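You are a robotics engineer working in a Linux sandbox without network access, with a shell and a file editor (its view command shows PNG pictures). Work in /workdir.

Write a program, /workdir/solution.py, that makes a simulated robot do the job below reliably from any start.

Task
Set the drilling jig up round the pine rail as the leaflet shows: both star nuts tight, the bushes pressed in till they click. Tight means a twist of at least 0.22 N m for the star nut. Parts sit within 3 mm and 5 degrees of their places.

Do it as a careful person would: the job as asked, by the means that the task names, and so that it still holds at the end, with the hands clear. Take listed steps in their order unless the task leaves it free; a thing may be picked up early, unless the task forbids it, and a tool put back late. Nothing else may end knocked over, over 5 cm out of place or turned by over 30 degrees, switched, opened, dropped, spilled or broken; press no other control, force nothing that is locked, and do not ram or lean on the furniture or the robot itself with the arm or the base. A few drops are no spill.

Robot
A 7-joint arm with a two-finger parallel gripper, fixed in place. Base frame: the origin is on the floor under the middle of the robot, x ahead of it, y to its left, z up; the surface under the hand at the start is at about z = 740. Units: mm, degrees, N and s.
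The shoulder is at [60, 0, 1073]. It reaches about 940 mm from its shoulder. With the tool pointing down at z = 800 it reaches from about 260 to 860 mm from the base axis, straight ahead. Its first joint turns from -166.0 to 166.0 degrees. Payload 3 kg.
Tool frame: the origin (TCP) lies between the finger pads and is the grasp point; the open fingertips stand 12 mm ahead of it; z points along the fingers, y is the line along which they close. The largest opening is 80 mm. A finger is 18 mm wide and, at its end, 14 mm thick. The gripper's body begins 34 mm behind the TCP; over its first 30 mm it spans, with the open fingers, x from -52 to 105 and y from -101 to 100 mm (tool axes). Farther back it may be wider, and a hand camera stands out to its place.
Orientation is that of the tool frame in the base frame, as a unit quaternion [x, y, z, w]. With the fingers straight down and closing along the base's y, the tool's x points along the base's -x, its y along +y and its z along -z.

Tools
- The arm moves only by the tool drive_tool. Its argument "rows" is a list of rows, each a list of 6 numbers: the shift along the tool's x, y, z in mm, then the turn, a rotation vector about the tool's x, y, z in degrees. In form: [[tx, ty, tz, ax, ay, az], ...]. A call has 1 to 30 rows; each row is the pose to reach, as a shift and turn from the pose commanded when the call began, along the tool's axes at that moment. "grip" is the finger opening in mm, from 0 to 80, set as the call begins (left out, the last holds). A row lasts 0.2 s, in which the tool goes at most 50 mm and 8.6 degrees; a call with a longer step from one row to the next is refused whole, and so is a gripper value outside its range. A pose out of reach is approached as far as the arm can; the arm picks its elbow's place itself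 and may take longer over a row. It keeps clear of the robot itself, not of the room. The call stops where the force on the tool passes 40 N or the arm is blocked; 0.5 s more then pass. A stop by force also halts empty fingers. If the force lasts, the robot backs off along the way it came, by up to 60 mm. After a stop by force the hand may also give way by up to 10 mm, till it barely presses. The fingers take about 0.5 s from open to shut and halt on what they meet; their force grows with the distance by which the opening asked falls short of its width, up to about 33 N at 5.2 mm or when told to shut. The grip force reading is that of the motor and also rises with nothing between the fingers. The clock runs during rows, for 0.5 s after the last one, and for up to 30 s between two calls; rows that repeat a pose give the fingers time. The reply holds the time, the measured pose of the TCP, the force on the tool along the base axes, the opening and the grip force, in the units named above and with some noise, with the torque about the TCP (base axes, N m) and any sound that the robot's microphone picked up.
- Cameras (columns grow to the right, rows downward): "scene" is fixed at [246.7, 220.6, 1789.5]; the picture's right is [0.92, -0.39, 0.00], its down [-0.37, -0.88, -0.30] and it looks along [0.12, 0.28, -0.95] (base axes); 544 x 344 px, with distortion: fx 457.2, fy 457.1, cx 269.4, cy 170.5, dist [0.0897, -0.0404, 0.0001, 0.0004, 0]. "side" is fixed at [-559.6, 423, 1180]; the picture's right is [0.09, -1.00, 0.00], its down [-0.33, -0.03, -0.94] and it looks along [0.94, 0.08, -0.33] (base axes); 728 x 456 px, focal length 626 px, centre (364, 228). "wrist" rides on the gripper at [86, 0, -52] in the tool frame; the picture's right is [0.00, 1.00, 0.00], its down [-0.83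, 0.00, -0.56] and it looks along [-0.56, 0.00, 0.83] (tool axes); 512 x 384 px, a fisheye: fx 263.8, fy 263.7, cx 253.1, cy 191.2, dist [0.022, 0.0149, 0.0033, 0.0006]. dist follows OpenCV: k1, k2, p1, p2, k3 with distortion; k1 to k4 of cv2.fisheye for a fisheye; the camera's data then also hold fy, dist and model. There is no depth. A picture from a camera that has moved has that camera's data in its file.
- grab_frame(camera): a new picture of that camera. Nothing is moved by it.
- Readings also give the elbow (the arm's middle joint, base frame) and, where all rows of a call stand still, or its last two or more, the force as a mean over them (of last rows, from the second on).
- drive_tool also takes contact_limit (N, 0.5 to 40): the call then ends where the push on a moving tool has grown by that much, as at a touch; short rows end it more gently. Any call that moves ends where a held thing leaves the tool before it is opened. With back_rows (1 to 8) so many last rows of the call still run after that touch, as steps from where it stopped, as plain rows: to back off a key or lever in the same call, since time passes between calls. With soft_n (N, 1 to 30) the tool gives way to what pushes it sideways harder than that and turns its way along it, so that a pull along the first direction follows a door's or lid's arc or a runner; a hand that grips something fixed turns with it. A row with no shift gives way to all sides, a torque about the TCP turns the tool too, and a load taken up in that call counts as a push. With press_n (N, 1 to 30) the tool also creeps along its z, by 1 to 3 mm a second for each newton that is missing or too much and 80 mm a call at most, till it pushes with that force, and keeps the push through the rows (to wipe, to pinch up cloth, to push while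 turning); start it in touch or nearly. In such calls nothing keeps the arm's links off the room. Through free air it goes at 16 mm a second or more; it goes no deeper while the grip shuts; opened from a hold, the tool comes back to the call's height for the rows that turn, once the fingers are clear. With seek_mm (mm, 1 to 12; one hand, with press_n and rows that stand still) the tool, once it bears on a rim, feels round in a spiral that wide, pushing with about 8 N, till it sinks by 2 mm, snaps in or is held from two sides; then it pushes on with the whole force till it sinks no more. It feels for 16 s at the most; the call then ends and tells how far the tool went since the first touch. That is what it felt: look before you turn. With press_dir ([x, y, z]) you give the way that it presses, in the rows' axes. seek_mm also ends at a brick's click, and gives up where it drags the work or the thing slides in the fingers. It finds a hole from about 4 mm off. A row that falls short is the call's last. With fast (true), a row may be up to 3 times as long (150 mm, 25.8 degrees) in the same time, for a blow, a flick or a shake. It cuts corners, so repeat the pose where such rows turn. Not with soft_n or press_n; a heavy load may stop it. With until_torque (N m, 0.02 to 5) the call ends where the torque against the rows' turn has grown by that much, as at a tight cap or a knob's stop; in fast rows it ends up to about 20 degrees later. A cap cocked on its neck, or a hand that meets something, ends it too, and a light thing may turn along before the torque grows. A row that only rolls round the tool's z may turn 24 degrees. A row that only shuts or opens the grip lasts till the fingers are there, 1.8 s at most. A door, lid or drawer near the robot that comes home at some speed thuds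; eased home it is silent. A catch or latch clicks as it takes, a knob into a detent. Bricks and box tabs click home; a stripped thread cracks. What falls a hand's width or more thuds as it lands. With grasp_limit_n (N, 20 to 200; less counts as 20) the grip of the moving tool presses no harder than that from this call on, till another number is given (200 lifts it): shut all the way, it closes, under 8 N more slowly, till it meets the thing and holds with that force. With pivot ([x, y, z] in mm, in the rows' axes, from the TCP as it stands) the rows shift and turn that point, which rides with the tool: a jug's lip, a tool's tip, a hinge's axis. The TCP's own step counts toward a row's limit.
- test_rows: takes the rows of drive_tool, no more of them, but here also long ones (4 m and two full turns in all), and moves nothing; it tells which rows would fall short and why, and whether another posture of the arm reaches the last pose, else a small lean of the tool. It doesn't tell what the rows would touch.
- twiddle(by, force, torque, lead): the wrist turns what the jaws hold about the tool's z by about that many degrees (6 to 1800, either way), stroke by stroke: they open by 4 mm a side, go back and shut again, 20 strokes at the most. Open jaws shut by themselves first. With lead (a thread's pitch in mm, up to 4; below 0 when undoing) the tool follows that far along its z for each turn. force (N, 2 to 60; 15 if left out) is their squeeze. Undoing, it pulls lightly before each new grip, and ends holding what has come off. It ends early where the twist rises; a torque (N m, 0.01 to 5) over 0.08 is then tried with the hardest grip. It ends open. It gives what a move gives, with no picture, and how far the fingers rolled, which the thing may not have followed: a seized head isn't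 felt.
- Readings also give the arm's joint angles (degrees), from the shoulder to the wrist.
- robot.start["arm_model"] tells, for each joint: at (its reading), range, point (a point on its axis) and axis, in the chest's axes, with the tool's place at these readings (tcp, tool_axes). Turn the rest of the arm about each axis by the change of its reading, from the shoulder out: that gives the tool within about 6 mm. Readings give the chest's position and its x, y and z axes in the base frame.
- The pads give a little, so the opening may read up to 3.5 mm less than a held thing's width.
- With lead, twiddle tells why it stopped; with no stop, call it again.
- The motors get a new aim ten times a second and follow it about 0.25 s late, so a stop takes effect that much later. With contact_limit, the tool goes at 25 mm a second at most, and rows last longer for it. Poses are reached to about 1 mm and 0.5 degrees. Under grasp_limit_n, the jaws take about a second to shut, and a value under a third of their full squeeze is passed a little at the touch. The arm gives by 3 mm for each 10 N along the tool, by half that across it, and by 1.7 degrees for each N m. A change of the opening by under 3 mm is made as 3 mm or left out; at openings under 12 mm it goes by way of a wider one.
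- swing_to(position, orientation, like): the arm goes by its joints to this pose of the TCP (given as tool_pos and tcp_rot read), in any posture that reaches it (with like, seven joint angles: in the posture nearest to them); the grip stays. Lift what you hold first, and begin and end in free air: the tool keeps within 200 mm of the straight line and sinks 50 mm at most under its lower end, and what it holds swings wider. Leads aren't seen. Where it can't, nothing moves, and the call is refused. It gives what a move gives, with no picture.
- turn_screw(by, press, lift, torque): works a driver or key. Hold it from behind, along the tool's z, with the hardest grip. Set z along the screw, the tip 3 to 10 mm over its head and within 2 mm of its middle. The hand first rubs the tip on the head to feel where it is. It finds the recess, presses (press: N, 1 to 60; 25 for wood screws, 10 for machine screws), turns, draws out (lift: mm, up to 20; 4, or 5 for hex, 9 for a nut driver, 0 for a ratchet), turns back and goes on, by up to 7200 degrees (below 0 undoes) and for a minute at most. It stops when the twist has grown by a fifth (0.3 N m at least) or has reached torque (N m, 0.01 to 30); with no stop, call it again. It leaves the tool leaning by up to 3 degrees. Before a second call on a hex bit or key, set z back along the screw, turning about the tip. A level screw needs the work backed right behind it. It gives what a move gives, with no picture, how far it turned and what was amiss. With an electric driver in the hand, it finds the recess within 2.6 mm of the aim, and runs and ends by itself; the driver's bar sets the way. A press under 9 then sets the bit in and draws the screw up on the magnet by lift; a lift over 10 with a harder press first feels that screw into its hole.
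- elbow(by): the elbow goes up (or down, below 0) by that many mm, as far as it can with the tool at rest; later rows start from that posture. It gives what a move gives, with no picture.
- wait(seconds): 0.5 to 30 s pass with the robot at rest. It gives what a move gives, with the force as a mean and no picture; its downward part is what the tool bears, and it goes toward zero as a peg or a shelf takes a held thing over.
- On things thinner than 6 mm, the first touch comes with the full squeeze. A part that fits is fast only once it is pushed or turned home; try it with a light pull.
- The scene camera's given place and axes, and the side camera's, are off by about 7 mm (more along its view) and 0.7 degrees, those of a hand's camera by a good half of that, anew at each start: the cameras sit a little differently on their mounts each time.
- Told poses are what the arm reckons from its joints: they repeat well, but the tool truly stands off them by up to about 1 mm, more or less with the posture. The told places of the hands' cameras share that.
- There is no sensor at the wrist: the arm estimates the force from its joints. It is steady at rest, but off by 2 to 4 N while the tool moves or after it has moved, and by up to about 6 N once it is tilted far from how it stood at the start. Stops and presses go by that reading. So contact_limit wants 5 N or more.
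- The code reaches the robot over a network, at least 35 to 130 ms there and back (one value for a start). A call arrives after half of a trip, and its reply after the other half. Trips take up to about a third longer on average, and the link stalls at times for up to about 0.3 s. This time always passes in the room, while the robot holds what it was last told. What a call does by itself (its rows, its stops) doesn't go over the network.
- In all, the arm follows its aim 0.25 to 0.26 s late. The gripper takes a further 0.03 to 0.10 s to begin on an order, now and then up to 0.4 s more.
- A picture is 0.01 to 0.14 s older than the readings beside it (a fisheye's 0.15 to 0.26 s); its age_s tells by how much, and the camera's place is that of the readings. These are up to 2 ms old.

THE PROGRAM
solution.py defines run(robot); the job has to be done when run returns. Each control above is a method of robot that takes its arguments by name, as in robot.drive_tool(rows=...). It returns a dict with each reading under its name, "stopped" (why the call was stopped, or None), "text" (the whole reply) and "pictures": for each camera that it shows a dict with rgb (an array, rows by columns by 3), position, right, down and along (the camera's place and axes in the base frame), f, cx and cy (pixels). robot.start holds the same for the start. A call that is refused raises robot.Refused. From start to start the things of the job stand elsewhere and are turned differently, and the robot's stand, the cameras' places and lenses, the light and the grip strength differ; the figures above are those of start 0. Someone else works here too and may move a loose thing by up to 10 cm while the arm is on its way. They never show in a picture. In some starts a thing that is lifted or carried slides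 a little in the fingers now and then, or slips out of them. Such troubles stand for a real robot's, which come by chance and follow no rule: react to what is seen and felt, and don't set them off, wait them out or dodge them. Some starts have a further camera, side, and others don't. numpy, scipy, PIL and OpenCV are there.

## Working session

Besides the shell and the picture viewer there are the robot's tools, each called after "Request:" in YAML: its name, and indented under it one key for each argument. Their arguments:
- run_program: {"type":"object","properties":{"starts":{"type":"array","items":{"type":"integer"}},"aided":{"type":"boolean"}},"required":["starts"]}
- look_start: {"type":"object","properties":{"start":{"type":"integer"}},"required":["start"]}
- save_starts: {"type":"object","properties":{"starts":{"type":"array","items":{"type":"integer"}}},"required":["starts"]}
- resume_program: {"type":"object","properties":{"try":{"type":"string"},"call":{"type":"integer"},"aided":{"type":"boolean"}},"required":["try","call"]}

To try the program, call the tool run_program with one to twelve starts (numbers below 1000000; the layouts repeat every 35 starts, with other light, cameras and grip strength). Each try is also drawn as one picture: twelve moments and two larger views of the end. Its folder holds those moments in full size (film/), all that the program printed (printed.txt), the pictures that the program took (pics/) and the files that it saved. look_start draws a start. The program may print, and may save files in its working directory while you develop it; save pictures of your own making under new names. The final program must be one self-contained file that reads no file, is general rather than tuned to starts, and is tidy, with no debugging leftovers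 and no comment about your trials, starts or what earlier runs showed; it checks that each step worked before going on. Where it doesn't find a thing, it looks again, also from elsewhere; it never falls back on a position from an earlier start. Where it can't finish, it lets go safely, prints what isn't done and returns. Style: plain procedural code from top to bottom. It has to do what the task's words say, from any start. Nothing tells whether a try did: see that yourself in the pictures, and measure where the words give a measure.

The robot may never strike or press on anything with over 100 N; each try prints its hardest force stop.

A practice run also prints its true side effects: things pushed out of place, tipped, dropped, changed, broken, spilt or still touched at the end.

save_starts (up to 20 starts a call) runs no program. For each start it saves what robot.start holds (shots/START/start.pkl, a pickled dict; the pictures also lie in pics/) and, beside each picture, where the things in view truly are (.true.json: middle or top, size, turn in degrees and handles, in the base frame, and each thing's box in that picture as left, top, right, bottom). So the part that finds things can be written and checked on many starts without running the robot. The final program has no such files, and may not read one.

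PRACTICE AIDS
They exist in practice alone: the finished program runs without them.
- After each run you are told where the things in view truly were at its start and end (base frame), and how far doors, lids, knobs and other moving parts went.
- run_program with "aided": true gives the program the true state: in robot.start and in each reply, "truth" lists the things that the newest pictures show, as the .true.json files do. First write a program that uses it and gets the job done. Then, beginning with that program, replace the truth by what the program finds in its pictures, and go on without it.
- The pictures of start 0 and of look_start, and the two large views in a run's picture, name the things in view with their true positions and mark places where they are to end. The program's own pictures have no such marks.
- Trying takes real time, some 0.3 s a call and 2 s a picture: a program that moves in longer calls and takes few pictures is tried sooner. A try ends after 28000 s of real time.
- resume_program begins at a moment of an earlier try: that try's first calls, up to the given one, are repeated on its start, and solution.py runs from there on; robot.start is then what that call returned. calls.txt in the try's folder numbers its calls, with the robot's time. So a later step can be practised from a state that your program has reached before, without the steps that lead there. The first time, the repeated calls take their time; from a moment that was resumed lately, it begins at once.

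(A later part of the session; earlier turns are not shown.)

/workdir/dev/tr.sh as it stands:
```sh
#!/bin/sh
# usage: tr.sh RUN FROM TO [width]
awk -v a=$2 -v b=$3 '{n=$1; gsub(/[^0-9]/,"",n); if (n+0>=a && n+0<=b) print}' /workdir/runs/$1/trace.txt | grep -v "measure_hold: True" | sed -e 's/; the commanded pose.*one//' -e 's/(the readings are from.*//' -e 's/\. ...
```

```bash
cd /workdir; cat src/i_work.py
```

```text
# ---------------------------------------------------------------- handling the parts

# What is fitted, in the leaflet's order: the part, its seat and the heading of the hand there.
STEPS = ([('pad', (s * PAD_X, 0, DECK), 90) for s in SIDES]
         + [('stop', (x, y, DECK), 90) for x, y in STOP_PLACES]
         + [('sleeve', (s * STUD_X, 0, DECK), 90) for s in SIDES]
         + [('rail', (0, 0, 28), 180), ('plate', (0, 0, 48), 180)]
         + [('nut', (s * STUD_X, 0, 58), 90) for s in SIDES]
         + [('bush', (s * BUSH_X, 0, 49), 90 - s * 90) for s in SIDES])
PATIENCE = 20  # how many moves may be spent on one seat
PROUD = {'nut': 7.5, 'bush': 1.5}  # how far these stand over their seats before they are screwed down or pressed in
LOWEST_BY_STUD = STUD_TOP - 34 + 1.2  # the least height of the tool with its body over a stud
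RING = [(0, 0)] + [(reach * np.cos(angle), reach * np.sin(angle))
                   for reach in (1.1, 2.1) for angle in np.radians([45, 225, 135, 315, 90, 270, 0, 180])]
TRIES = {'pad': RING, 'rail': [(0, 0), (1.3, 0), (-1.3, 0), (2.6, 0), (-2.6, 0)]}  # offsets to feel for a seat at


def holding(world):
    """Whether the part is still between the fingers."""
    held = world['held']
    if held and not (abs(world['opening'] - held['width']) < 4.5 and 'left' not in (world['reading']['stopped'] or '')):
        print('The', held['kind'], 'has slipped out of the fingers.')
        world['lost'], world['held'] = here(world)[:2], None
        world['dropped'].add(held['kind'])
        note(world, world['robot'].wait(seconds=2))
        rise_clear(world)
    return world['held'] is not None


def rise_clear(world, rise=HOVER):
    glide(world, [raised(here(world), rise)], pace=15)


def let_go(world, spare=10, back=0):
    """Opens the fingers, draws them back and takes the hand up. The part then counts as loose where it was left."""
    held, world['held'] = world['held'], None
    thing = {'kind': held['kind'], 'pose': world['tool'] @ held['pose'], 'score': 0.7, 'shown': 1, 'distance': 300}
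    opened = [world['tool']] * 3 + [world['tool'] @ pose((0, 0, -step)) for step in range(10, back + 1, 10)]
    drive(world, opened, grip=min(80, world['opening'] + spare))
    rise_clear(world)
    world['loose'].append(thing)
    world['lost'] = place_of(thing)[:2]
    return thing


def measure_hold(world, wide, askew=0.0):
    """Fits the held part's pose in the fingers to a new picture. Tells whether the part was made out."""
    held = world['held']
    kind, view = held['kind'], look(world)
    part, eye = PARTS[kind], camera_of(world, view)[:3, 3]
    box = box_round(world, view, kind, view['tool'] @ held['pose'], 40)
    pixels, points, sight = patch_of(world, view, box, solids(world), blends(part['colour']))
    blob = (colour_masks(world, view)[part['colour']][pixels] > 0) & (sight > 0)
    centre = middle(kind, held['pose']) * (0, 1, 1)
    covers, starts = hand_cover(view) if wide else covers_of(view, solids(world)), [(0, 0, 0)]
    if wide:
        alongs = range(-12, 13, 4) if kind in LONG else (-5, 0, 5)
        starts = list(itertools.product(alongs, [0], (-8, 0, 8))) + [(0, 4, 0), (0, -4, 0)]
    fits = []
    for spread, (along, deeper, pitch) in [(0.12, (0, 0, 0))] + [(1, start) for start in starts]:
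        def placing(numbers):
            shift, turn = numbers[:3] + (along, 0, deeper), numbers[3:] + (0, pitch, 0)
            return view['tool'] @ pose(centre + shift, turn) @ pose(-centre) @ held['pose']
        numbers, share = fit_edges(world, [(view, part['shape'], placing, covers)],
                                   [3, 0.3, 3 * spread, 0.3 + askew, 6 * spread, 0.3 + askew], [8, 8, 5, 3, 2, 2], 1.0)
        filled = overlap(kind, placing(numbers), eye, points, sight * 1e4, blob)[0] * (kind != 'sleeve')
        fits.append((share + 0.8 * filled + 0.06 * (spread < 1), (share, placing(numbers))))
    share, frame = best_of(fits)
    if share > 0.42:
        held['pose'] = inverse(view['tool']) @ frame
    return share > 0.42


def squared(kind, held):
    """A held part's pose once the flat pads have turned it square to them."""
    closing = held[1, :3] * (np.abs(held[1, :3]) == np.abs(held[1, :3]).max())
    if kind in ROUND and closing[2] == 0:
        closing = held[1, :3] * (1, 1, 0)
    return nudged(kind, held, 0, np.degrees(np.cross(held[:3, :3] @ unit(closing), (0, 1, 0))))


def pick_up(world, thing):
    """Looks at a part from just over it, grips it and lifts it. Returns the grasp, or None."""
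    kind, colour, looked = thing['kind'], PARTS[thing['kind']]['colour'], False
    for _ in range(5):
        grasp = plan_grasp(world, thing)
        if grasp is None:
            return None
        stance, hover = grasp['stance'], raised(grasp['stance'], HOVER)
        if looked and gap(world, hand_pose(hover)) < 16:
            break
        travel(world, hover, grasp['opening'])
        view = look(world)
        near = [other for other in take_in(world, view)
                if other['kind'] == kind and np.linalg.norm(place_of(other) - place_of(thing)) < 130]
        if any(other is thing for other in world['loose']) \
                and part_in_sight(world, view, kind, thing['pose'], solids(world, thing), blends(colour)) < 0.7:
            near.append(thing)
        if not near:
            forget(world, thing)
            world['lost'] = place_of(thing)[:2]
            return None
        thing, looked = min(near, key=lambda other: np.linalg.norm(place_of(other) - place_of(thing))), True
    else:
        return None
    glide(world, [raised(stance, 40)], pace=15, grip=grasp['opening'])
    forget(world, thing)
    world.update(lost=place_of(thing)[:2], recent=[])
    if not glide(world, [stance], pace=5, contact_limit=8) and here(world)[2] > stance[2] + 2:
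        rise_clear(world)
        return None
    stand(world, 4, grip=0)
    held = inverse(world['tool']) @ grasp['pose']
    if abs(held[2, 2]) > 0.7 and kind in ROUND:
        held = held @ pose(turn=(0, 0, bearing(inverse(held)[:3, :3] @ (-1, 0, 0))))
    elif grasp['direct'] and held[0, 0] > 0:
        held = held @ pose(turn=(0, 0, 180))
    held[1, 3] -= middle(kind, held)[1]
    world['held'] = {'kind': kind, 'pose': held, 'width': world['opening']}
    if on_edge(world['held']) and grasp['pose'][1, 2] * stance[1] < 0:  # it rolled off the jig: its top faces outward
        world['held']['pose'] = held = nudged(kind, held, 0, 180 * held[:3, 0])
    if abs(world['opening'] - grasp['width']) > 5:
        forget(world, let_go(world, grasp['opening'] - world['opening'] + 8))
        return None
    measure_hold(world, False, np.linalg.norm(turn_of(inverse(held) @ squared(kind, held))))
    world['held']['pose'] = squared(kind, world['held']['pose'])
    rise_clear(world, 30)
    return grasp if holding(world) else None


def lay_down(world, stance):
    """Brings the held part down on the table at a stance. Tells whether it is still in the fingers."""
    travel(world, raised(stance, 35))
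    for limit in (6, 10):
        if holding(world) and here(world)[2] > stance[2] + 4:
            glide(world, [raised(stance, -0.5)], pace=4, contact_limit=limit)
    return holding(world)


def put_down(world, lean):
    """Puts the held part on bare table, turning it toward upright."""
    kind = world['held']['kind']
    stance = plan_rest(world, rest_lean(kind, world['held']['pose'], lean)[0])
    if stance is None:
        stance = plan_rest(world, lean)
    if stance is None:
        stance = raised(here(world), -lowest(kind, world['tool'] @ world['held']['pose']))
    if lay_down(world, stance) and on_edge(world['held']):
        forget(world, let_go(world, 16, 50))
    elif world['held']:
        let_go(world, 16)


def seat_stance(world, seat, aside=(0, 0)):
    """The stance that brings the held part on to its seat."""
    kind, place, heading = seat
    frame = pose(np.add(place, (*aside, PROUD.get(kind, 0))), (0, 0, heading))
    return stance_of(frame @ inverse(world['held']['pose']))


def hook_in(world, stance):
    """Dips the rail's far edge in front of the two stops, lays it against them, and swings the near edge in."""
    edge = pose((0, SIZE['rail'][1] / 2, 28))
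    way = [pose((0, aside, rise)) @ edge @ pose(turn=(-roll, 0, 0)) @ inverse(edge) @ hand_pose(stance)
           for aside, rise, roll in ((-3, 21, 10), (-3, 11, 10), (1.3, 11, 10), (2, 10.5, 0), (0, 9, 0))]
    glide(world, [stance_of(tool) for tool in way], pace=4, contact_limit=20)


def insert(world, seat):
    """Takes the held part over its seat and lowers it on to it, feeling for the way in. Tells whether it went in."""
    kind = seat[0]
    above = PARTS[kind]['rise'] + 5
    arrived = travel(world, raised(seat_stance(world, seat), above + 5))
    if not (holding(world) and arrived and measure_hold(world, True)):
        return False
    for aside in TRIES.get(kind, RING[:3]):
        stance = seat_stance(world, seat, np.mean(world['felt'][-3:] or [(0, 0)], axis=0) + aside)
        slid = stance[:3] - seat[1] - (RAIL_GRIP * (kind == 'rail'), 0, PROUD.get(kind, 0) + PARTS[kind]['hold'])
        if abs(stance[4]) > (4 if kind == 'nut' else 12) or abs(slid[2]) > 5 \
                or np.linalg.norm(slid[:2]) > (6 if kind == 'rail' else 12):
            return False
        if not glide(world, [raised(stance, above)], pace=6, contact_limit=15):
            holding(world)
            return False
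        if kind == 'rail':
            hook_in(world, stance)
        end = raised(stance, max(-1.0, LOWEST_BY_STUD - stance[2]) if kind == 'pad' else -1.0)
        glide(world, [end], pace=3, contact_limit=6)
        if holding(world) and kind not in ('pad', 'rail') and here(world)[2] > stance[2] + 1.5:
            stand(world, press_n=10, seek_mm=2.5, press_dir=[float(value) for value in -world['tool'][2, :3]])
        if not holding(world):
            return False
        if here(world)[2] < max(end[2] + 1.2, stance[2] + (2.2 if kind in PROUD else 1.6)):
            if kind != 'rail':
                world['felt'].append(np.clip((here(world) - seat_stance(world, seat))[:2], -2, 2))
            return True
        glide(world, [np.r_[here(world)[:2], stance[2] + above, stance[3:]]], pace=6)
        if not holding(world) or not measure_hold(world, True):
            return False
    return False


def unwind(world):
    """Opens the fingers round a nut and rolls the hand back, by whole lobes, to the middle of its range."""
    roll = -60 * round((world['reading']['joint angles'][6] + 30) / 60)
    stand(world, 2, grip=56)
    drive(world, [world['tool'] @ pose(turn=(0, 0, roll * k / 15)) for k in range(1, 16)])
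    tidy_elbow(world)


def tighten(world, seat):
    """Spins a nut down its stud, then turns it on till the twist is well over what the leaflet asks."""
    robot, level = world['robot'], seat[1][2] + PARTS['nut']['hold']
    stand(world, 3, grip=46)
    glide(world, [np.r_[seat[1][:2], level + PROUD['nut'] - 3, here(world)[3], 0, 0]], pace=4)
    for _ in range(7):
        if not note(world, robot.twiddle(by=1800, torque=0.3, lead=1.25))['stopped']:
            tidy_elbow(world)
            continue
        unwind(world)
        heading = min(here(world)[3] + np.arange(0, 360, 60), key=lambda heading: abs(wrap(heading - seat[2] - 30)))
        glide(world, [np.r_[seat[1][:2], level, heading, 0, 0]])
        width = stand(world, 4, grip=0)['gripper_width']
        twists, forced = [], False
        while width > 30 and len(twists) < 50 and not forced and not (len(twists) > 11 and np.mean(twists[-8:]) > 0.4):
            reply = note(world, robot.drive_tool(rows=[[0, 0, 0, 0, 0, 1.0]] * 2))
            twists.append(reply['torque'][2])
            forced = len(twists) > 8 and reply['gripper_width'] > width + 0.7
        stand(world, 3, grip=56)
        if width < 30 or (len(twists) < 50 and np.mean(twists[-8:]) > 0.25):
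            return width > 30
    unwind(world)
    return False


def unscrew(world, nut):
    """Turns a nut that did not come down tight back off its thread. Returns its pose on top of the stud."""
    stance = np.r_[carry(nut, (0, 0, PARTS['nut']['hold'])), 90, 0, 0]
    travel(world, raised(stance, HOVER), 56)
    glide(world, [stance], pace=5, contact_limit=8)
    for _ in range(3):
        if note(world, world['robot'].twiddle(by=-1800, torque=1.0, lead=-1.25))['stopped']:
            break
        tidy_elbow(world)
    unwind(world)
    rise_clear(world)
    return pose((0, 0, STUD_TOP - 4 - nut[2, 3])) @ nut


def clicked(world):
    return 'snap' in world['heard'] or 'click' in world['heard']


def press_home(world, seat):
    """Presses a bush in with the shut fingertips. Tells whether it clicked."""
    top = np.r_[np.add(seat[1], (0, 0, SIZE['bush'][2] + 12)), seat[2], 0, 0]
    for _ in range(2):
        if clicked(world):
            break
        glide(world, [raised(top, 20)], pace=15, grip=0)
        glide(world, [raised(top, -3)], pace=3, contact_limit=6)
        pressed = 0.0
        while pressed < 24 and not clicked(world):
            step = 2.0 if world['reading']['ft_force'][2] < 16 else 1.0
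            pressed += step
            if note(world, world['robot'].drive_tool(rows=[[0, 0, step, 0, 0, 0]] * 2))['stopped']:
                break
        glide(world, [raised(top, 40)], pace=10)
    if not clicked(world):
        print('The bush did not click.')
        world['plate_wrong'] = world['plate_fell'] and missing(world, 'bush') == PARTS['bush']['count']
        world['patience'] -= PATIENCE if world['plate_wrong'] else 6
    return clicked(world)


def sighting(kind, frame):
    return {'kind': kind, 'pose': frame, 'score': 0.9, 'shown': 1, 'distance': 150}


def look_at_seat(world, kind, frame, heading):
    """The pose of the part that stands at a seat or close to it, or None."""
    travel(world, np.r_[frame[:3, 3] + (0, 0, PARTS[kind]['hold'] + HOVER), heading, 0, 0], 70)
    view, known = look(world), solids(dict(world, loose=[]))
    shape, covers = PARTS[kind]['shape'], covers_of(view, known)
    fits = []
    for rise, yaw in itertools.product((0, 4, 8), (0, 20, 40) if kind == 'nut' else (0,)):
        def placing(numbers):
            return nudged(kind, frame, numbers[:3] + (0, 0, rise), numbers[3:] + (0, 0, yaw))
        numbers, share = fit_edges(world, [(view, shape, placing, covers)],
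                                   [0.6, 0.6, 3, 1, 1, 10 if kind == 'nut' else 2], [5, 3, 2, 2])
        fits.append((share + 0.05 * (rise == 0), placing(numbers)))
    found = best_of(fits)
    _, pixels, normals, _ = seen_edges(world, view, shape, found, covers, 1.0)
    slopes = np.dstack(np.gradient(log_colours(view), axis=(1, 0)))
    if len(pixels) < 20 or crispness(slopes, pixels, normals).mean() < (-0.07 if kind == 'sleeve' else 0.45):
        return None
    colour = colour_share(world, view, kind, found, known)
    return found if colour is None or colour > 0.35 else None


def seated(world, seat, proud=0.0):
    """Looks at a seat, from other sides too if need be. Returns the pose of the part there, and whether it is home."""
    kind, place, heading = seat
    frame = pose(np.add(place, (0, 0, proud)), (0, 0, heading))
    sightings = [None]
    for turn in (0, 30, -30):
        found = look_at_seat(world, kind, frame, heading + turn)
        if found is not None:
            sightings.append(found)
            miss = middle(kind, found) - middle(kind, frame)
            if np.linalg.norm(miss[:2]) < 2.4 and abs(miss[2]) < (4 if kind == 'sleeve' else 2.2) \
                    and found[2, 2] > np.cos(np.radians(4)):
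                return found, True
    return sightings[-1], False


def search(world, kind):
    """Looks for the parts of a kind: round the place where one was last, over the table, then round the jig."""
    spots = [((x, y, 330), 90, (-22, -12, 0, 10)) for x, y in SURVEY]
    spots += [(place, heading, (lean, 0)) for place, heading, lean in CLOSE_UPS]
    if 'lost' in world:
        place = world.pop('lost')
        spots[:0] = [(np.r_[place - 80 * pose(turn=(0, 0, heading))[:2, 0], 230], heading, (-15, 0, 15))
                     for heading in (90, 170, 10)]
    for place, heading, leans in spots:
        stances = [camera_stance(world, place, heading, lean) for lean in leans]
        stance = next((stance for stance in stances if reachable(world, stance, relief(solids(world)))), None)
        if stance is not None:
            travel(world, stance, 80)
            take_in(world, look(world))
        sure = [thing for thing in candidates(world, kind) if thing['score'] > 0.8
                and (len(world['recent']) > 2 or not by_jig(thing, 70))]
        if len(sure) >= missing(world, kind):
            return
    world['dropped'].add(kind)


def choose(world, things):
    """Of these loose parts, the one that is easiest to take, or None where none can be taken."""
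    plans = [(plan_grasp(world, thing), thing) for thing in things]
    costs = [(plan['cost'] + 0.05 * np.linalg.norm(place_of(thing) - here(world)[:3]), thing)
             for plan, thing in plans if plan]
    return min(costs, key=lambda item: item[0])[1] if costs else None


def make_room(world, things):
    """Moves aside a loose part that keeps the fingers from one of these. Tells whether there was one."""
    for thing in things:
        near = [other for other in world['loose'] if other is not thing
                and np.linalg.norm(place_of(other) - place_of(thing)) < 130 + SIZE[other['kind']][0] / 2]
        rests = [[part for part in world['loose'] if part is not other] for other in near]
        other = choose(world, [other for other, rest in zip(near, rests) if plan_grasp(dict(world, loose=rest), thing)])
        if other is not None:
            grasp = pick_up(world, other)
            if grasp is not None:
                put_down(world, grasp['stance'][4])
            return True
    return False


def slide_free(world, things):
    """Slides one of these parts, with the fingertips, to where it can be gripped. Tells whether that was tried."""
    for thing in things:
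        plan = plan_slide(world, thing)
        if plan is None:
            continue
        travel(world, raised(plan[0], HOVER), 70)
        take_in(world, look(world))
        thing = next((other for other in world['loose'] if same_part(other, thing)), None)
        plan = thing and plan_slide(world, thing)
        if plan:
            stance, shift, pushing = plan
            world['recent'] = []
            travel(world, raised(stance, 35), 0)
            touched = not glide(world, [raised(stance, 0 if pushing else -7)], pace=3, contact_limit=6)
            if touched != pushing:
                end = np.r_[stance[:2] + shift[:2] + 5 * unit(shift[:2]), here(world)[2] - 2 * touched, stance[3:]]
                glide(world, [end], pace=5, contact_limit=25)
                world['lost'] = place_of(thing)[:2] + shift[:2]
                world['dropped'].add(thing['kind'])
                forget(world, thing)
            rise_clear(world)
        return True
    return False


def fetch(world, kind):
    """Takes up a loose part of a kind, clearing the way to it if need be. Returns the grasp, or None."""
    if len(candidates(world, kind)) < missing(world, kind):
        search(world, kind)
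    things = candidates(world, kind)[:missing(world, kind)]
    things = [thing for thing in things if by_jig(thing, -5)] or things
    thing = choose(world, things)
    if thing is not None:
        return pick_up(world, thing)
    if not make_room(world, things) and not slide_free(world, things):
        world['loose'] = [other for other in world['loose'] if other['kind'] != kind]
        world['patience'] -= 4
    return None


def fit_part(world, seat):
    """Does one step of the leaflet for one seat, trying again after mishaps. Tells whether it is done."""
    kind, world['patience'] = seat[0], PATIENCE
    while world['patience'] > 0:
        world['patience'] -= 1
        grasp = fetch(world, kind)
        if grasp is None:
            continue
        world['heard'] = ''
        placed = grasp['direct'] and insert(world, seat)
        if not placed and world['held']:
            put_down(world, grasp['stance'][4])
            continue
        if not placed and np.linalg.norm(world['lost'] - seat[1][:2]) > 45:
            continue
        done = kind != 'nut' or (placed and tighten(world, seat))
        if placed:
            forget(world, let_go(world))
        if kind == 'bush':
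            done = seated(world, seat, PROUD[kind])[1] and press_home(world, seat)
        found, home = seated(world, seat)
        if done and home:
            world['fitted'].append({'kind': kind, 'pose': found})
            world['loose'] = [thing for thing in world['loose'] if not same_part(thing, world['fitted'][-1])]
            world['plate_fell'] |= 'plate' in world['dropped']
            world['dropped'].discard(kind)
            world.pop('lost', None)
            return True
        world['dropped'].add(kind)
        if found is not None:
            found = unscrew(world, found) if kind == 'nut' and placed else found
            world['loose'].append(sighting(kind, found))
    return False


def take_off(world, kind):
    """Takes the parts of a kind that lie loose on the jig off it. Tells whether that worked."""
    for _ in range(8):
        if len(candidates(world, kind)) < missing(world, kind):
            search(world, kind)
        if not any(by_jig(thing, -5) for thing in candidates(world, kind)):
            return True
        grasp = fetch(world, kind)
        if grasp is not None:
            put_down(world, grasp['stance'][4])
    return False


def turn_over(world):
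    """Lays the held plate on the table and turns it end over end, letting it pivot in a light grip."""
    plan = plan_swing(world)
    if plan is None:
        return False
    stance, way = plan
    if lay_down(world, stance):
        world.update(held=None, lost=stance[:2], recent=[])
        stand(world, 3, grip=56)
        if glide(world, way[:1], pace=5, contact_limit=8):
            stand(world, 7, grip=0, grasp_limit_n=20)
            glide(world, way[1:], pace=20)
        stand(world, 3, grip=56, grasp_limit_n=200)
        rise_clear(world)
    return True


def reverse_plate(world):
    """Strips the jig down to the rail and turns the plate over. Tells whether that worked.

    The plate's faces look alike, but the bushes click only into its top, and a fall may have left that below.
    """
    print('The plate is taken off again and turned over.')
    world['plate_wrong'] = False
    if not take_off(world, 'bush'):
        return False
    while world['fitted'][-1]['kind'] == 'nut':
        world['loose'].append(sighting('nut', unscrew(world, world['fitted'][-1]['pose'])))
        world['fitted'].pop()
        if not take_off(world, 'nut'):
            return False
    world['loose'].append(sighting('plate', world['fitted'].pop()['pose']))
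    for _ in range(6):
        grasp = fetch(world, 'plate')
        if grasp is not None and grasp['direct']:
            return turn_over(world)
        if grasp is not None:
            put_down(world, grasp['stance'][4])
    return False


def assemble(world):
    """Goes through the leaflet's steps for as long as they work."""
    for _ in range(4):
        if all(fit_part(world, seat) for seat in STEPS[len(world['fitted']):]):
            return
        if not (world['plate_wrong'] and reverse_plate(world)):
            return


def run(robot):
    world = begin(robot)
    try:
        if take_stock(world) or take_stock(world):
            assemble(world)
        else:
            print('The jig was not found.')
    except (robot.Refused, ArithmeticError, LookupError, TypeError, ValueError, cv2.error) as trouble:
        print('The work was broken off:', trouble)
    if world['held']:
        put_down(world, here(world)[4])
    glide(world, [raised(here(world), max(0, 220 - here(world)[2]))], grip=80)
    left = STEPS[len(world['fitted']):]
    print('Not done: ' + ', '.join(seat[0] for seat in left) + '.' if left else 'The jig is set up.')
```

```bash
cd /workdir; cat dev/q37.py; python3 dev/q37.py 2>&1 | tail -70; dev/tr.sh 042_start133 305 325 220
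```

```text
import glob,re,numpy as np,collections
seen=set();N=0
for d in sorted(glob.glob('runs/0[1-9]*')):
    try: L=open(d+'/trace.txt').read().split('\n')
    except: continue
    kind=None;known=[];N+=1
    for i,l in enumerate(L):
        m=re.search(r'pick_up: (\w+)\[(.*?)\].*->',l)
        if m: kind=m[1];frm=eval(m[2])
        if 'left the tool' in l:
            m=re.search(r'SHORT of \[(.*?)\] at \[(.*?)\]',L[i+1])
            at=np.round(eval(m[2])[:3]).astype(int).tolist() if m else None
            key=(d.split('_')[1],kind,tuple(np.round(np.array(frm[:2])/30)))
            if key in seen: continue
            seen.add(key)
            s=next((x for x in L[i:i+8] if 'search:' in x or 'seated: %s True'%kind in x),'')
            F=[(np.round(eval(a)).astype(int).tolist(),u) for a,u in re.findall(r'\w+\[(.*?)\] up(\S+)',s)]
            f=min(F,key=lambda q:np.hypot(q[0][0]-at[0],q[0][1]-at[1])) if F and at else None
            over=at and abs(at[0])<165 and abs(at[1])<80
            print(d[5:],kind,at,'OVER' if over else '',f,f and int(np.hypot(f[0][0]-at[0],f[0][1]-at[1])))
print(N)
019_start4 bush [360, 21, 51]  ([397, 8, 12], '-1.00') 39
021_start21 sleeve None  None None
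021_start21 sleeve [-140, 18, 120] OVER ([-198, 22, 16], '1.00') 58
021_start3 stop [-249, 142, 100]  ([-304, 144, 14], '1.00') 55
021_start3 stop [261, -52, 101]  ([309, -57, 14], '1.00') 48
021_start3 sleeve [-183, 160, 120]  ([-206, 161, 12], '0.00') 23
021_start3 sleeve None  None None
022_start11 stop None  None None
024_start13 nut None  None None
024_start13 nut None  None None
024_start17 stop None  None None
024_start3 nut None  None None
025_start22 pad [-62, 0, 80] OVER ([-90, 0, 29], '0.00') 28
025_start22 pad [-47, 0, 99] OVER ([-12, -4, 22], '1.00') 35
025_start25 pad None  None None
026_start22 pad [-219, 64, 95]  ([-220, 64, 6], '1.00') 1
026_start22 sleeve None  None None
026_start22 bush [226, -66, 120]  ([293, -72, 12], '-1.00') 67
027_start28 nut [159, 108, 120]  ([189, 194, 14], '-1.00') 91
029_start36 pad [56, -2, 100] OVER ([25, -16, 22], '1.00') 34
029_start36 stop None  None None
029_start57 pad [-62, 0, 75] OVER None None
029_start64 stop [261, -60, 56]  ([256, -57, 14], '1.00') 5
029_start64 stop None  None None
029_start67 pad [-168, 90, 100]  ([-178, 102, 6], '1.00') 15
029_start67 pad [-76, 12, 101] OVER ([-84, 20, 22], '1.00') 11
029_start68 pad [-62, 0, 50] OVER None None
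033_start39 pad [-63, 1, 49] OVER ([-85, 1, 22], '1.00') 22
033_start49 stop [-111, 133, 100]  ([-127, 212, 14], '1.00') 80
033_start49 sleeve [-207, -20, 82]  None None
033_start61 sleeve [-24, -88, 190]  ([-71, -146, 12], '0.00') 74
033_start61 bush [284, -72, 150]  ([193, -62, 12], '0.00') 91
033_start61 bush [-98, 21, 150] OVER ([194, -64, 12], '0.00') 304
033_start61 bush [296, -72, 48]  ([221, -59, 12], '0.00') 76
033_start61 bush [182, -150, 120]  ([221, -220, 12], '-1.00') 80
034_start42 plate [-360, -241, 90]  ([-384, -230, 5], '1.00') 26
034_start44 pad [62, 1, 50] OVER ([47, -10, 26], '0.93') 18
034_start45 sleeve [-106, -12, 120] OVER None None
034_start46 pad [-208, 142, 101]  ([-259, 196, 6], '1.00') 74
036_start46 nut None  None None
036_start48 sleeve [-63, 77, 122] OVER ([-66, 87, 12], '0.00') 10
036_start52 stop [-202, 34, 120]  ([-168, 56, 14], '0.00') 40
036_start53 stop [305, 7, 54]  ([316, 68, 14], '1.00') 61
036_start53 sleeve None  None None
037_start48 sleeve None  None None
038_start105 pad [63, -1, 100] OVER ([53, -16, 29], '0.00') 18
038_start105 sleeve [-90, -28, 119] OVER ([25, -94, 12], '0.00') 132
038_start105 sleeve [-359, -196, 120]  ([-454, -275, 12], '0.00') 123
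038_start106 pad None  None None
038_start106 sleeve None  None None
038_start107 pad [-148, -141, 100]  ([-160, -187, 6], '1.00') 47
038_start107 pad [-261, 81, 53]  ([-256, 80, 6], '1.00') 5
038_start110 bush None  None None
039_start113 stop None  None None
039_start113 plate [0, 30, 101] OVER ([-1, 82, 20], '0.02') 52
039_start113 nut None  None None
039_start118 stop None  None None
039_start118 sleeve [-193, -35, 120]  ([-267, -95, 12], '0.00') 95
039_start121 stop [99, -7, 120] OVER ([164, -110, 14], '0.00') 121
039_start123 stop None  None None
039_start123 sleeve [-261, 94, 118]  ([-267, 116, 12], '0.00') 22
040_start3 plate [-180, 47, 100]  None None
041_start113 plate [-201, 97, 101]  ([-243, 118, 5], '1.00') 46
041_start17 stop None  None None
042_start131 bush [273, 112, 140]  ([367, 53, 12], '0.00') 110
042_start133 pad None  None None
042_start133 plate None  None None
042_start133 bush [167, -33, 151]  None None
042_start134 pad [-74, 2, 100] OVER ([-90, -9, 22], '1.00') 19
125
[309]   drive_tool  snap
[310] press_home: True
[312] seated: bush True [-0,0,0] tilt 0.7
[319] pick_up: bush[377,-105,11] up1.00 yaw0 s1.00 -> [377,-105,23,15,0,0] direct=True m7 cost 3
[320]    row 11: the held thing left the tool; the commanded pose is now the measured on thud
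[320] travel: SHORT of [69,-0,92,-0,-0,0] at [166,-33,150,4,-0,0]
[321]   wait  thud,thud,thud
[322] insert: False LOST
```

```bash
cd /workdir; cat src/g_survey.py; cat dev/tail.py; cat mk.sh; ls runs/042_start133 runs/042_start133/film
```

```text
# ---------------------------------------------------------------- finding the jig, the leaflet and the parts

SURVEY = [(-290, -200), (-290, 30), (0, 30), (280, 30), (280, -200), (0, -200)]
CLOSE_UPS = [((0, -120, 180), 90, 0), ((-110, 0, 180), 10, 0), ((0, -20, 210), 90, -28),
             ((110, 0, 180), 170, 0), ((30, 110, 180), 250, 0)]
FINGER_PADS = [slab(0, s * 44.9, 18, 9, -5.8, 8.8) for s in SIDES]  # as they show at the widest opening
WORK_HALF_LENGTH = 510.0  # the jig's parts are laid out within this distance of its middle


def camera_stance(world, place, heading, lean):
    """The stance that puts the camera at a place."""
    stance = np.array([0, 0, 0, heading, lean, 0.0])
    stance[:3] = place - carry(hand_pose(stance), world['mount'][:3, 3])
    return stance


def look_from(world, place, heading, leans):
    """A view from high up, looking as steeply down as the arm can."""
    stances = [camera_stance(world, place, heading, lean) for lean in leans]
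    glide(world, [next((stance for stance in stances if posture(world, stance) is not None), stances[-1])], grip=80)
    tidy_elbow(world)
    return look(world)


def find_base(world):
    """Looks round the table for the jig's base, first where the room's camera aims, and reckons from it."""
    scene = carry(world['origin'], [world['robot'].start['pictures']['scene'][key] for key in ('position', 'along')])
    aim = on_level(scene[0], scene[0] + scene[1] - world['origin'][:3, 3], 0)
    first = float(np.clip(azimuth(world, aim), -100, 100))
    for direction in [d for d in first + np.array([0, -25, 25, 60, 100, -60, -100, -140, 140]) if abs(d) < 150]:
        ahead = bearing(world['chest'][:3, 0])
        now = wrap(azimuth(world, here(world)) - ahead)
        arc = np.radians(ahead + np.linspace(now, direction, 2 + int(abs(direction - now) / 40))[1:])
        glide(world, [np.r_[world['shoulder'][:2] + 430 * np.array([np.cos(a), np.sin(a)]), 340, np.degrees(a), -15, 0]
                      for a in arc], grip=80)
        tidy_elbow(world)
        rebase(world, pose((*world['shoulder'][:2], 0), (0, 0, ahead + direction - 90)) @ pose((0, 580, 0)))
        view = look(world)
        colours, shown = from_above(world, view, log_colours(view))
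        world['table'] = np.median(colours[shown & np.all(np.abs(GROUND) < (330, 200), axis=2)], axis=0)
        grey, shown = from_above(world, view, colour_masks(world, view)['grey'], DECK)
        score, frame = best_rectangle(shown * (2.0 * grey - 1), 300, 130, range(-88, 90, 3))
        if score > 0.65:
            rebase(world, frame)
            return True
    return False


def place_camera(world, fingers):
    """Finds where the camera sits on the hand, from where the open fingers show."""
    fits = []
    for start in itertools.product(range(-15, 16, 3), repeat=3):
        sight = (fingers, FINGER_PADS, lambda numbers: pose(-numbers - start), [])
        numbers, share = fit_edges(world, [sight], [4, 4, 4], [4, 3, 2])
        fits.append((share, numbers + start))
    world['mount'] = pose(best_of(fits)) @ world['mount']


def calibrate(world, far, near):
    """Fits the base's pose and the camera's mount to views from all round. Tells how well they then agree."""
    image = np.median([view['image'] for view in far + near], axis=0).astype(np.float32)
    fingers = dict(far[0], image=image, tool=np.eye(4), grain=0.08 * np.median(image))
    place_camera(world, fingers)

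    def remount(numbers):
        return inverse(pose(numbers[:3], numbers[3:6]))

    def base_from(tool):
        return lambda numbers: tool @ remount(numbers) @ inverse(tool) @ pose(numbers[6:9], (0, 0, numbers[9]))
    for views, shape, play, reaches in ((far, BASE[:1], (0.01, 0.01), [14, 10, 7, 5, 3]),
                                        (far + near, BASE[:1], (0.1, 0.5), [12, 8, 5, 3, 2]),
                                        (near, BASE, (3, 0.5), [3, 3, 2, 2, 2, 2])):
        sights = [(view, shape, base_from(view['tool']), hand_cover(view)) for view in views]
        sights += [(fingers, FINGER_PADS, remount, [])] * 8 * (shape is BASE)
        spread = np.r_[np.repeat(play, 3), 8, 8, 3, 2]
        numbers, _ = fit_edges(world, sights, spread, reaches, 2 if shape is BASE else 4)
        world['mount'] = inverse(remount(numbers)) @ world['mount']
        rebase(world, pose(numbers[6:9], (0, 0, numbers[9])), far + near)
    return fit_edges(world, [(view, BASE, lambda _: np.eye(4), hand_cover(view)) for view in near], [1], [2])[1]


def table_edge(profile, steps):
    """The first place, going out along a profile of tints, where the table gives way to the floor."""
    profile = median_filter(np.maximum(profile, -0.005), 41, mode='nearest')
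    rise = profile[4:] - profile[:-4]
    found = np.nonzero((rise > 0.025) & (np.abs(steps[2:-2]) > 200))[0]
    return steps[2 + found[0] + rise[found[0]:found[0] + 5].argmax()] if len(found) else steps[-1]


def chart_table(world, views):
    """Takes the table's colour, and maps its top, where that is bare, and where the jig's parts may lie."""
    x, y = GROUND[..., 0], GROUND[..., 1]
    around = (np.abs(x) < 400) & (np.abs(y + 50) < 220) & ((np.abs(x) > 200) | (y < -100))
    layers = [from_above(world, view, log_colours(view)) for view in views]
    world['table'] = np.median(np.vstack([colours[shown & around] for colours, shown in layers]), axis=0)
    tint = np.min([np.where(shown, (colours - world['table']) @ COOL, 1) for colours, shown in layers], axis=0)
    across = np.median(tint[(y[:, 0] > -280) & (y[:, 0] < -80)], axis=0)
    along = np.median(tint[:, np.abs(x[0]) < 400], axis=1)
    left, right = (table_edge(across[s * x[0] > 0][::s], x[0][s * x[0] > 0][::s]) for s in SIDES)
    front = table_edge(along[y[:, 0] < 0][::-1], y[:, 0][y[:, 0] < 0][::-1])
    world['top'] = ((x > left + 8) & (x < right - 8) & (y > front + 8)).astype(np.uint8)
    bare = np.zeros_like(world['top'])
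    for view in views:
        mask, shown = from_above(world, view, cv2.erode(colour_masks(world, view)['table'], disc(1)))
        bare |= mask & shown
    world['bare'] = cv2.morphologyEx(bare, cv2.MORPH_CLOSE, disc(1))
    world['ours'] = world['top'] & ((np.abs(x) < WORK_HALF_LENGTH) | (cv2.erode(world['bare'], disc(5)) > 0))


def find_leaflet(world, views):
    """The leaflet's pose, from the table that it hides and the edges of its paper."""
    behind = world['top'] * (GROUND[..., 1] > 160) * (GROUND[..., 1] < 400)
    foot = best_rectangle((1 - 2.0 * world['bare']) * behind, LEAFLET_WIDTH, 80, range(-24, 25, 2))[1]
    papers = []
    for view in views:
        cool = np.clip((log_colours(view) - world['table']) @ COOL, -0.01, 0.08)
        papers.append(dict(view, image=np.dstack([600 * cool] * 3).astype(np.float32), grain=3))
    fits = []
    for aside in (0, -24, 24):
        def placing(numbers):
            turned = foot @ pose((aside + numbers[0], numbers[1] - 38, 0), (0, 0, numbers[2]))
            return turned @ pose(turn=(-LEAFLET_LEAN, 0, 0))
        sights = [(view, LEAFLET_FACE, placing, hand_cover(view)) for view in papers]
        numbers, share = fit_edges(world, sights, [15, 8, 3], [12, 8, 5, 3, 2, 2], 5)
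        fits.append((share, placing(numbers)))
    return best_of(fits)


def survey(world):
    """Views of the whole table round the jig."""
    glide(world, [np.r_[here(world)[:2], max(here(world)[2], 250), here(world)[3:]]])
    return [look_from(world, (x, y, 330), 90, (-22, -12, 0, 10)) for x, y in SURVEY]


def take_stock(world):
    """Measures the jig, the camera's mount, the leaflet and the loose parts. Tells whether that worked."""
    world['mount'] = world['told_mount']
    if not find_base(world):
        return False
    far = survey(world)
    near = [look_from(world, place, heading, (lean, 0)) for place, heading, lean in CLOSE_UPS]
    if calibrate(world, far, near) < 0.75:
        return False
    chart_table(world, far)
    world['fixed'] = [(BASE[:1], np.eye(4), 'deck'), (BASE[1:] + TABS, np.eye(4), 'grey'),
                      (RACKS, np.eye(4), 'table'), (LEAFLET, find_leaflet(world, far), 'print')]
    for view in far + near:
        take_in(world, view)
    return True



# ================= development tail
import pickle, time as _time, traceback as _tb
_run = run
def _show(t): return f"{t['kind']}{place_of(t).round(1).tolist()} up{t['pose'][2,2]:.2f} yaw{bearing(t['pose'][:3,0]):.0f} s{t.get('score',0):.2f}"
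_LOG = []
_OUT = []
def _say(*a):
    _OUT.append(' '.join(str(x) for x in a))
def _wrap(name, after):
    f = globals()[name]
    def g(world, *a, **k):
        pre = dict(held=world['held'] and dict(world['held']))
        r = f(world, *a, **k)
        s = after(world, a, r, pre)
        if s is not None: _say(f"[{len(_LOG)} {world['reading']['time']:.0f}s] {name}:", s)
        return r
    globals()[name] = g
def _r(x, n=1): return np.round(np.array(x, float), n).tolist()
def _hold(w, a, r, pre):
    h0, h1 = pre['held']['pose'], w['held']['pose']; k = w['held']['kind']
    return f"{r} d{_r(middle(k,h1)-middle(k,h0))} turn{_r(turn_of(h1@inverse(h0)))} open {w['opening']}"
_wrap('calibrate', lambda w, a, r, p: f"share {r:.2f} mount {_r(w['mount'][:3,3])} z0 {inverse(w['origin'])[2,3]:.1f}")
_wrap('find_leaflet', lambda w, a, r, p: f"{_r(r[:2,3],0)} {bearing(r[:3,0]):.0f}")
_wrap('take_stock', lambda w, a, r, p: f"{r} " + '; '.join(_show(t) for t in w['loose']))
_wrap('measure_hold', _hold)
_wrap('pick_up', lambda w, a, r, p: _show(a[0]) + (' FAILED' if r is None else f" -> {_r(r['stance'])} direct={r['direct']} m{r['margin']} cost {r['cost']:.0f}"))
_wrap('put_down', lambda w, a, r, p: f"{_r(here(w))}")
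_wrap('insert', lambda w, a, r, p: f"{r} " + (f"off {_r(here(w)-seat_stance(w,a[0]))}" if w['held'] else 'LOST'))
_wrap('tighten', lambda w, a, r, p: f"{r} {_r(here(w))}")
_wrap('make_room', lambda w, a, r, p: f"{r}")
_wrap('slide_free', lambda w, a, r, p: f"{r} {_r(here(w))}")
_wrap('hook_in', lambda w, a, r, p: f"{_r(here(w)-a[0])} F{w['reading']['ft_force']} {w['reading']['stopped']}")
_wrap('press_home', lambda w, a, r, p: f"{r}")
_wrap('search', lambda w, a, r, p: '; '.join(_show(t) for t in w['loose'] if t['kind'] == a[0]))
_wrap('seated', lambda w, a, r, p: f"{a[0][0]} {r[1]} " + ('NONE' if r[0] is None else f"{_r(r[0][:3,3]-a[0][1])} tilt {np.degrees(np.arccos(min(1,r[0][2,2]))):.1f}"))
_wrap('travel', lambda w, a, r, p: None if r else f"SHORT of {_r(a[0])} at {_r(here(w))}")
_INJECT = globals().get('_INJECT', 0)
if _INJECT:
    _insert, _seen = insert, []
    def insert(world, seat):
        rng = world.setdefault('rng', np.random.default_rng(int(abs(world['robot'].start['tool_pos'][1]) * 10) + _INJECT))
        if _seen.count(seat) < globals().get('_TIMES', 1) and seat[0] in _KINDS:
            _seen.append(seat)
            at = np.array([rng.uniform(-140, 140), rng.uniform(-60, 80)]) * ((0.4, 1) if seat[0] in LONG else (1, 1))
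            if globals().get('_GAP'): at = np.array([at[0], rng.uniform(62, 95) if seat[0] not in LONG else rng.uniform(45, 80)])
            travel(world, np.r_[at, rng.uniform(100, 120) + 15 * (seat[0] in HEADED), seat[2] + rng.uniform(-25, 25), 0, 0])
            if globals().get('_ROLL') and seat[0] in LONG and holding(world):
                glide(world, [np.r_[-330, -130, 130, 180, 0, 0], np.r_[-330, -130, 100, 180, 0, _ROLL]])
            if holding(world):
                stand(world, 2, grip=min(80, world['opening'] + 7)); _say(f'[{len(_LOG)}] inject {seat[0]} at {_r(here(world), 0)}')
                holding(world)
            return False
        return _insert(world, seat)
_wrap('turn_over', lambda w, a, r, p: f"{r} {_r(here(w))}")
_wrap('take_off', lambda w, a, r, p: f"{a[0]} {r}")
if globals().get('_FLIP'):
    _insert0, _flipped = insert, []
    def insert(world, seat):
        if seat[0] == 'plate' and not _flipped:
            _flipped.append(1); turn_over(world); world['dropped'].add('plate')
            return False
        return _insert0(world, seat)
_wrap('unscrew', lambda w, a, r, p: f"{_r(r[:3,3])} {_r(here(w))}")
if globals().get('_UNSCREW'):
    _seated, _once = seated, set()
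    def seated(world, seat, proud=0.0):
        r = _seated(world, seat, proud)
        if seat[0] == 'nut' and seat not in _once: _once.add(seat); return r[0], False
        return r
class _Robot:
    def __init__(s, robot): s.r = robot; s.start = robot.start; s.Refused = robot.Refused
    def __getattr__(s, name):
        def call(**k):
            r = getattr(s.r, name)(**k)
            _LOG.append((name, k, r))
            st = r.get('stopped')
            if (st and 'as much as was asked' not in st and 'twist at' not in st) or r.get('heard'): _say(f"[{len(_LOG)}]   {name} {(st or '')[:90]} {r.get('heard') or ''}")
            return r
        return call
def run(robot):
    t0 = _time.process_time()
    if _INJECT: globals()['_KINDS'] = _GROUPS[int(abs(robot.start['tool_pos'][1]) * 10) % len(_GROUPS)]
    try: _run(_Robot(robot))
    except Exception: _say(_tb.format_exc()); print('CRASH')
    finally:
        if type(robot).__name__ != 'Replay':
            pickle.dump((robot.start, _LOG), open('replay.pkl', 'wb'))
            open('trace.txt', 'w').write('\n'.join(_OUT) + f'\ncpu {_time.process_time()-t0:.0f}\n')
#!/bin/sh
cd /workdir
if [ "$1" = clean ]; then cat src/*.py > solution.py; else (cat src/*.py; echo; echo "$1"; cat dev/tail.py) > solution.py; fi
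python3 -c "import ast;ast.parse(open('solution.py').read())" && wc -l solution.py
runs/042_start133:
calls.txt
film
film.png
pics
printed.txt
replay.pkl
solution.py
trace.txt

runs/042_start133/film:
00_0s.png
01_22s.png
02_80s.png
03_106s.png
04_141s.png
05_181s.png
06_249s.png
07_314s.png
08_391s.png
09_581s.png
10_895s.png
11_1024s.png
```

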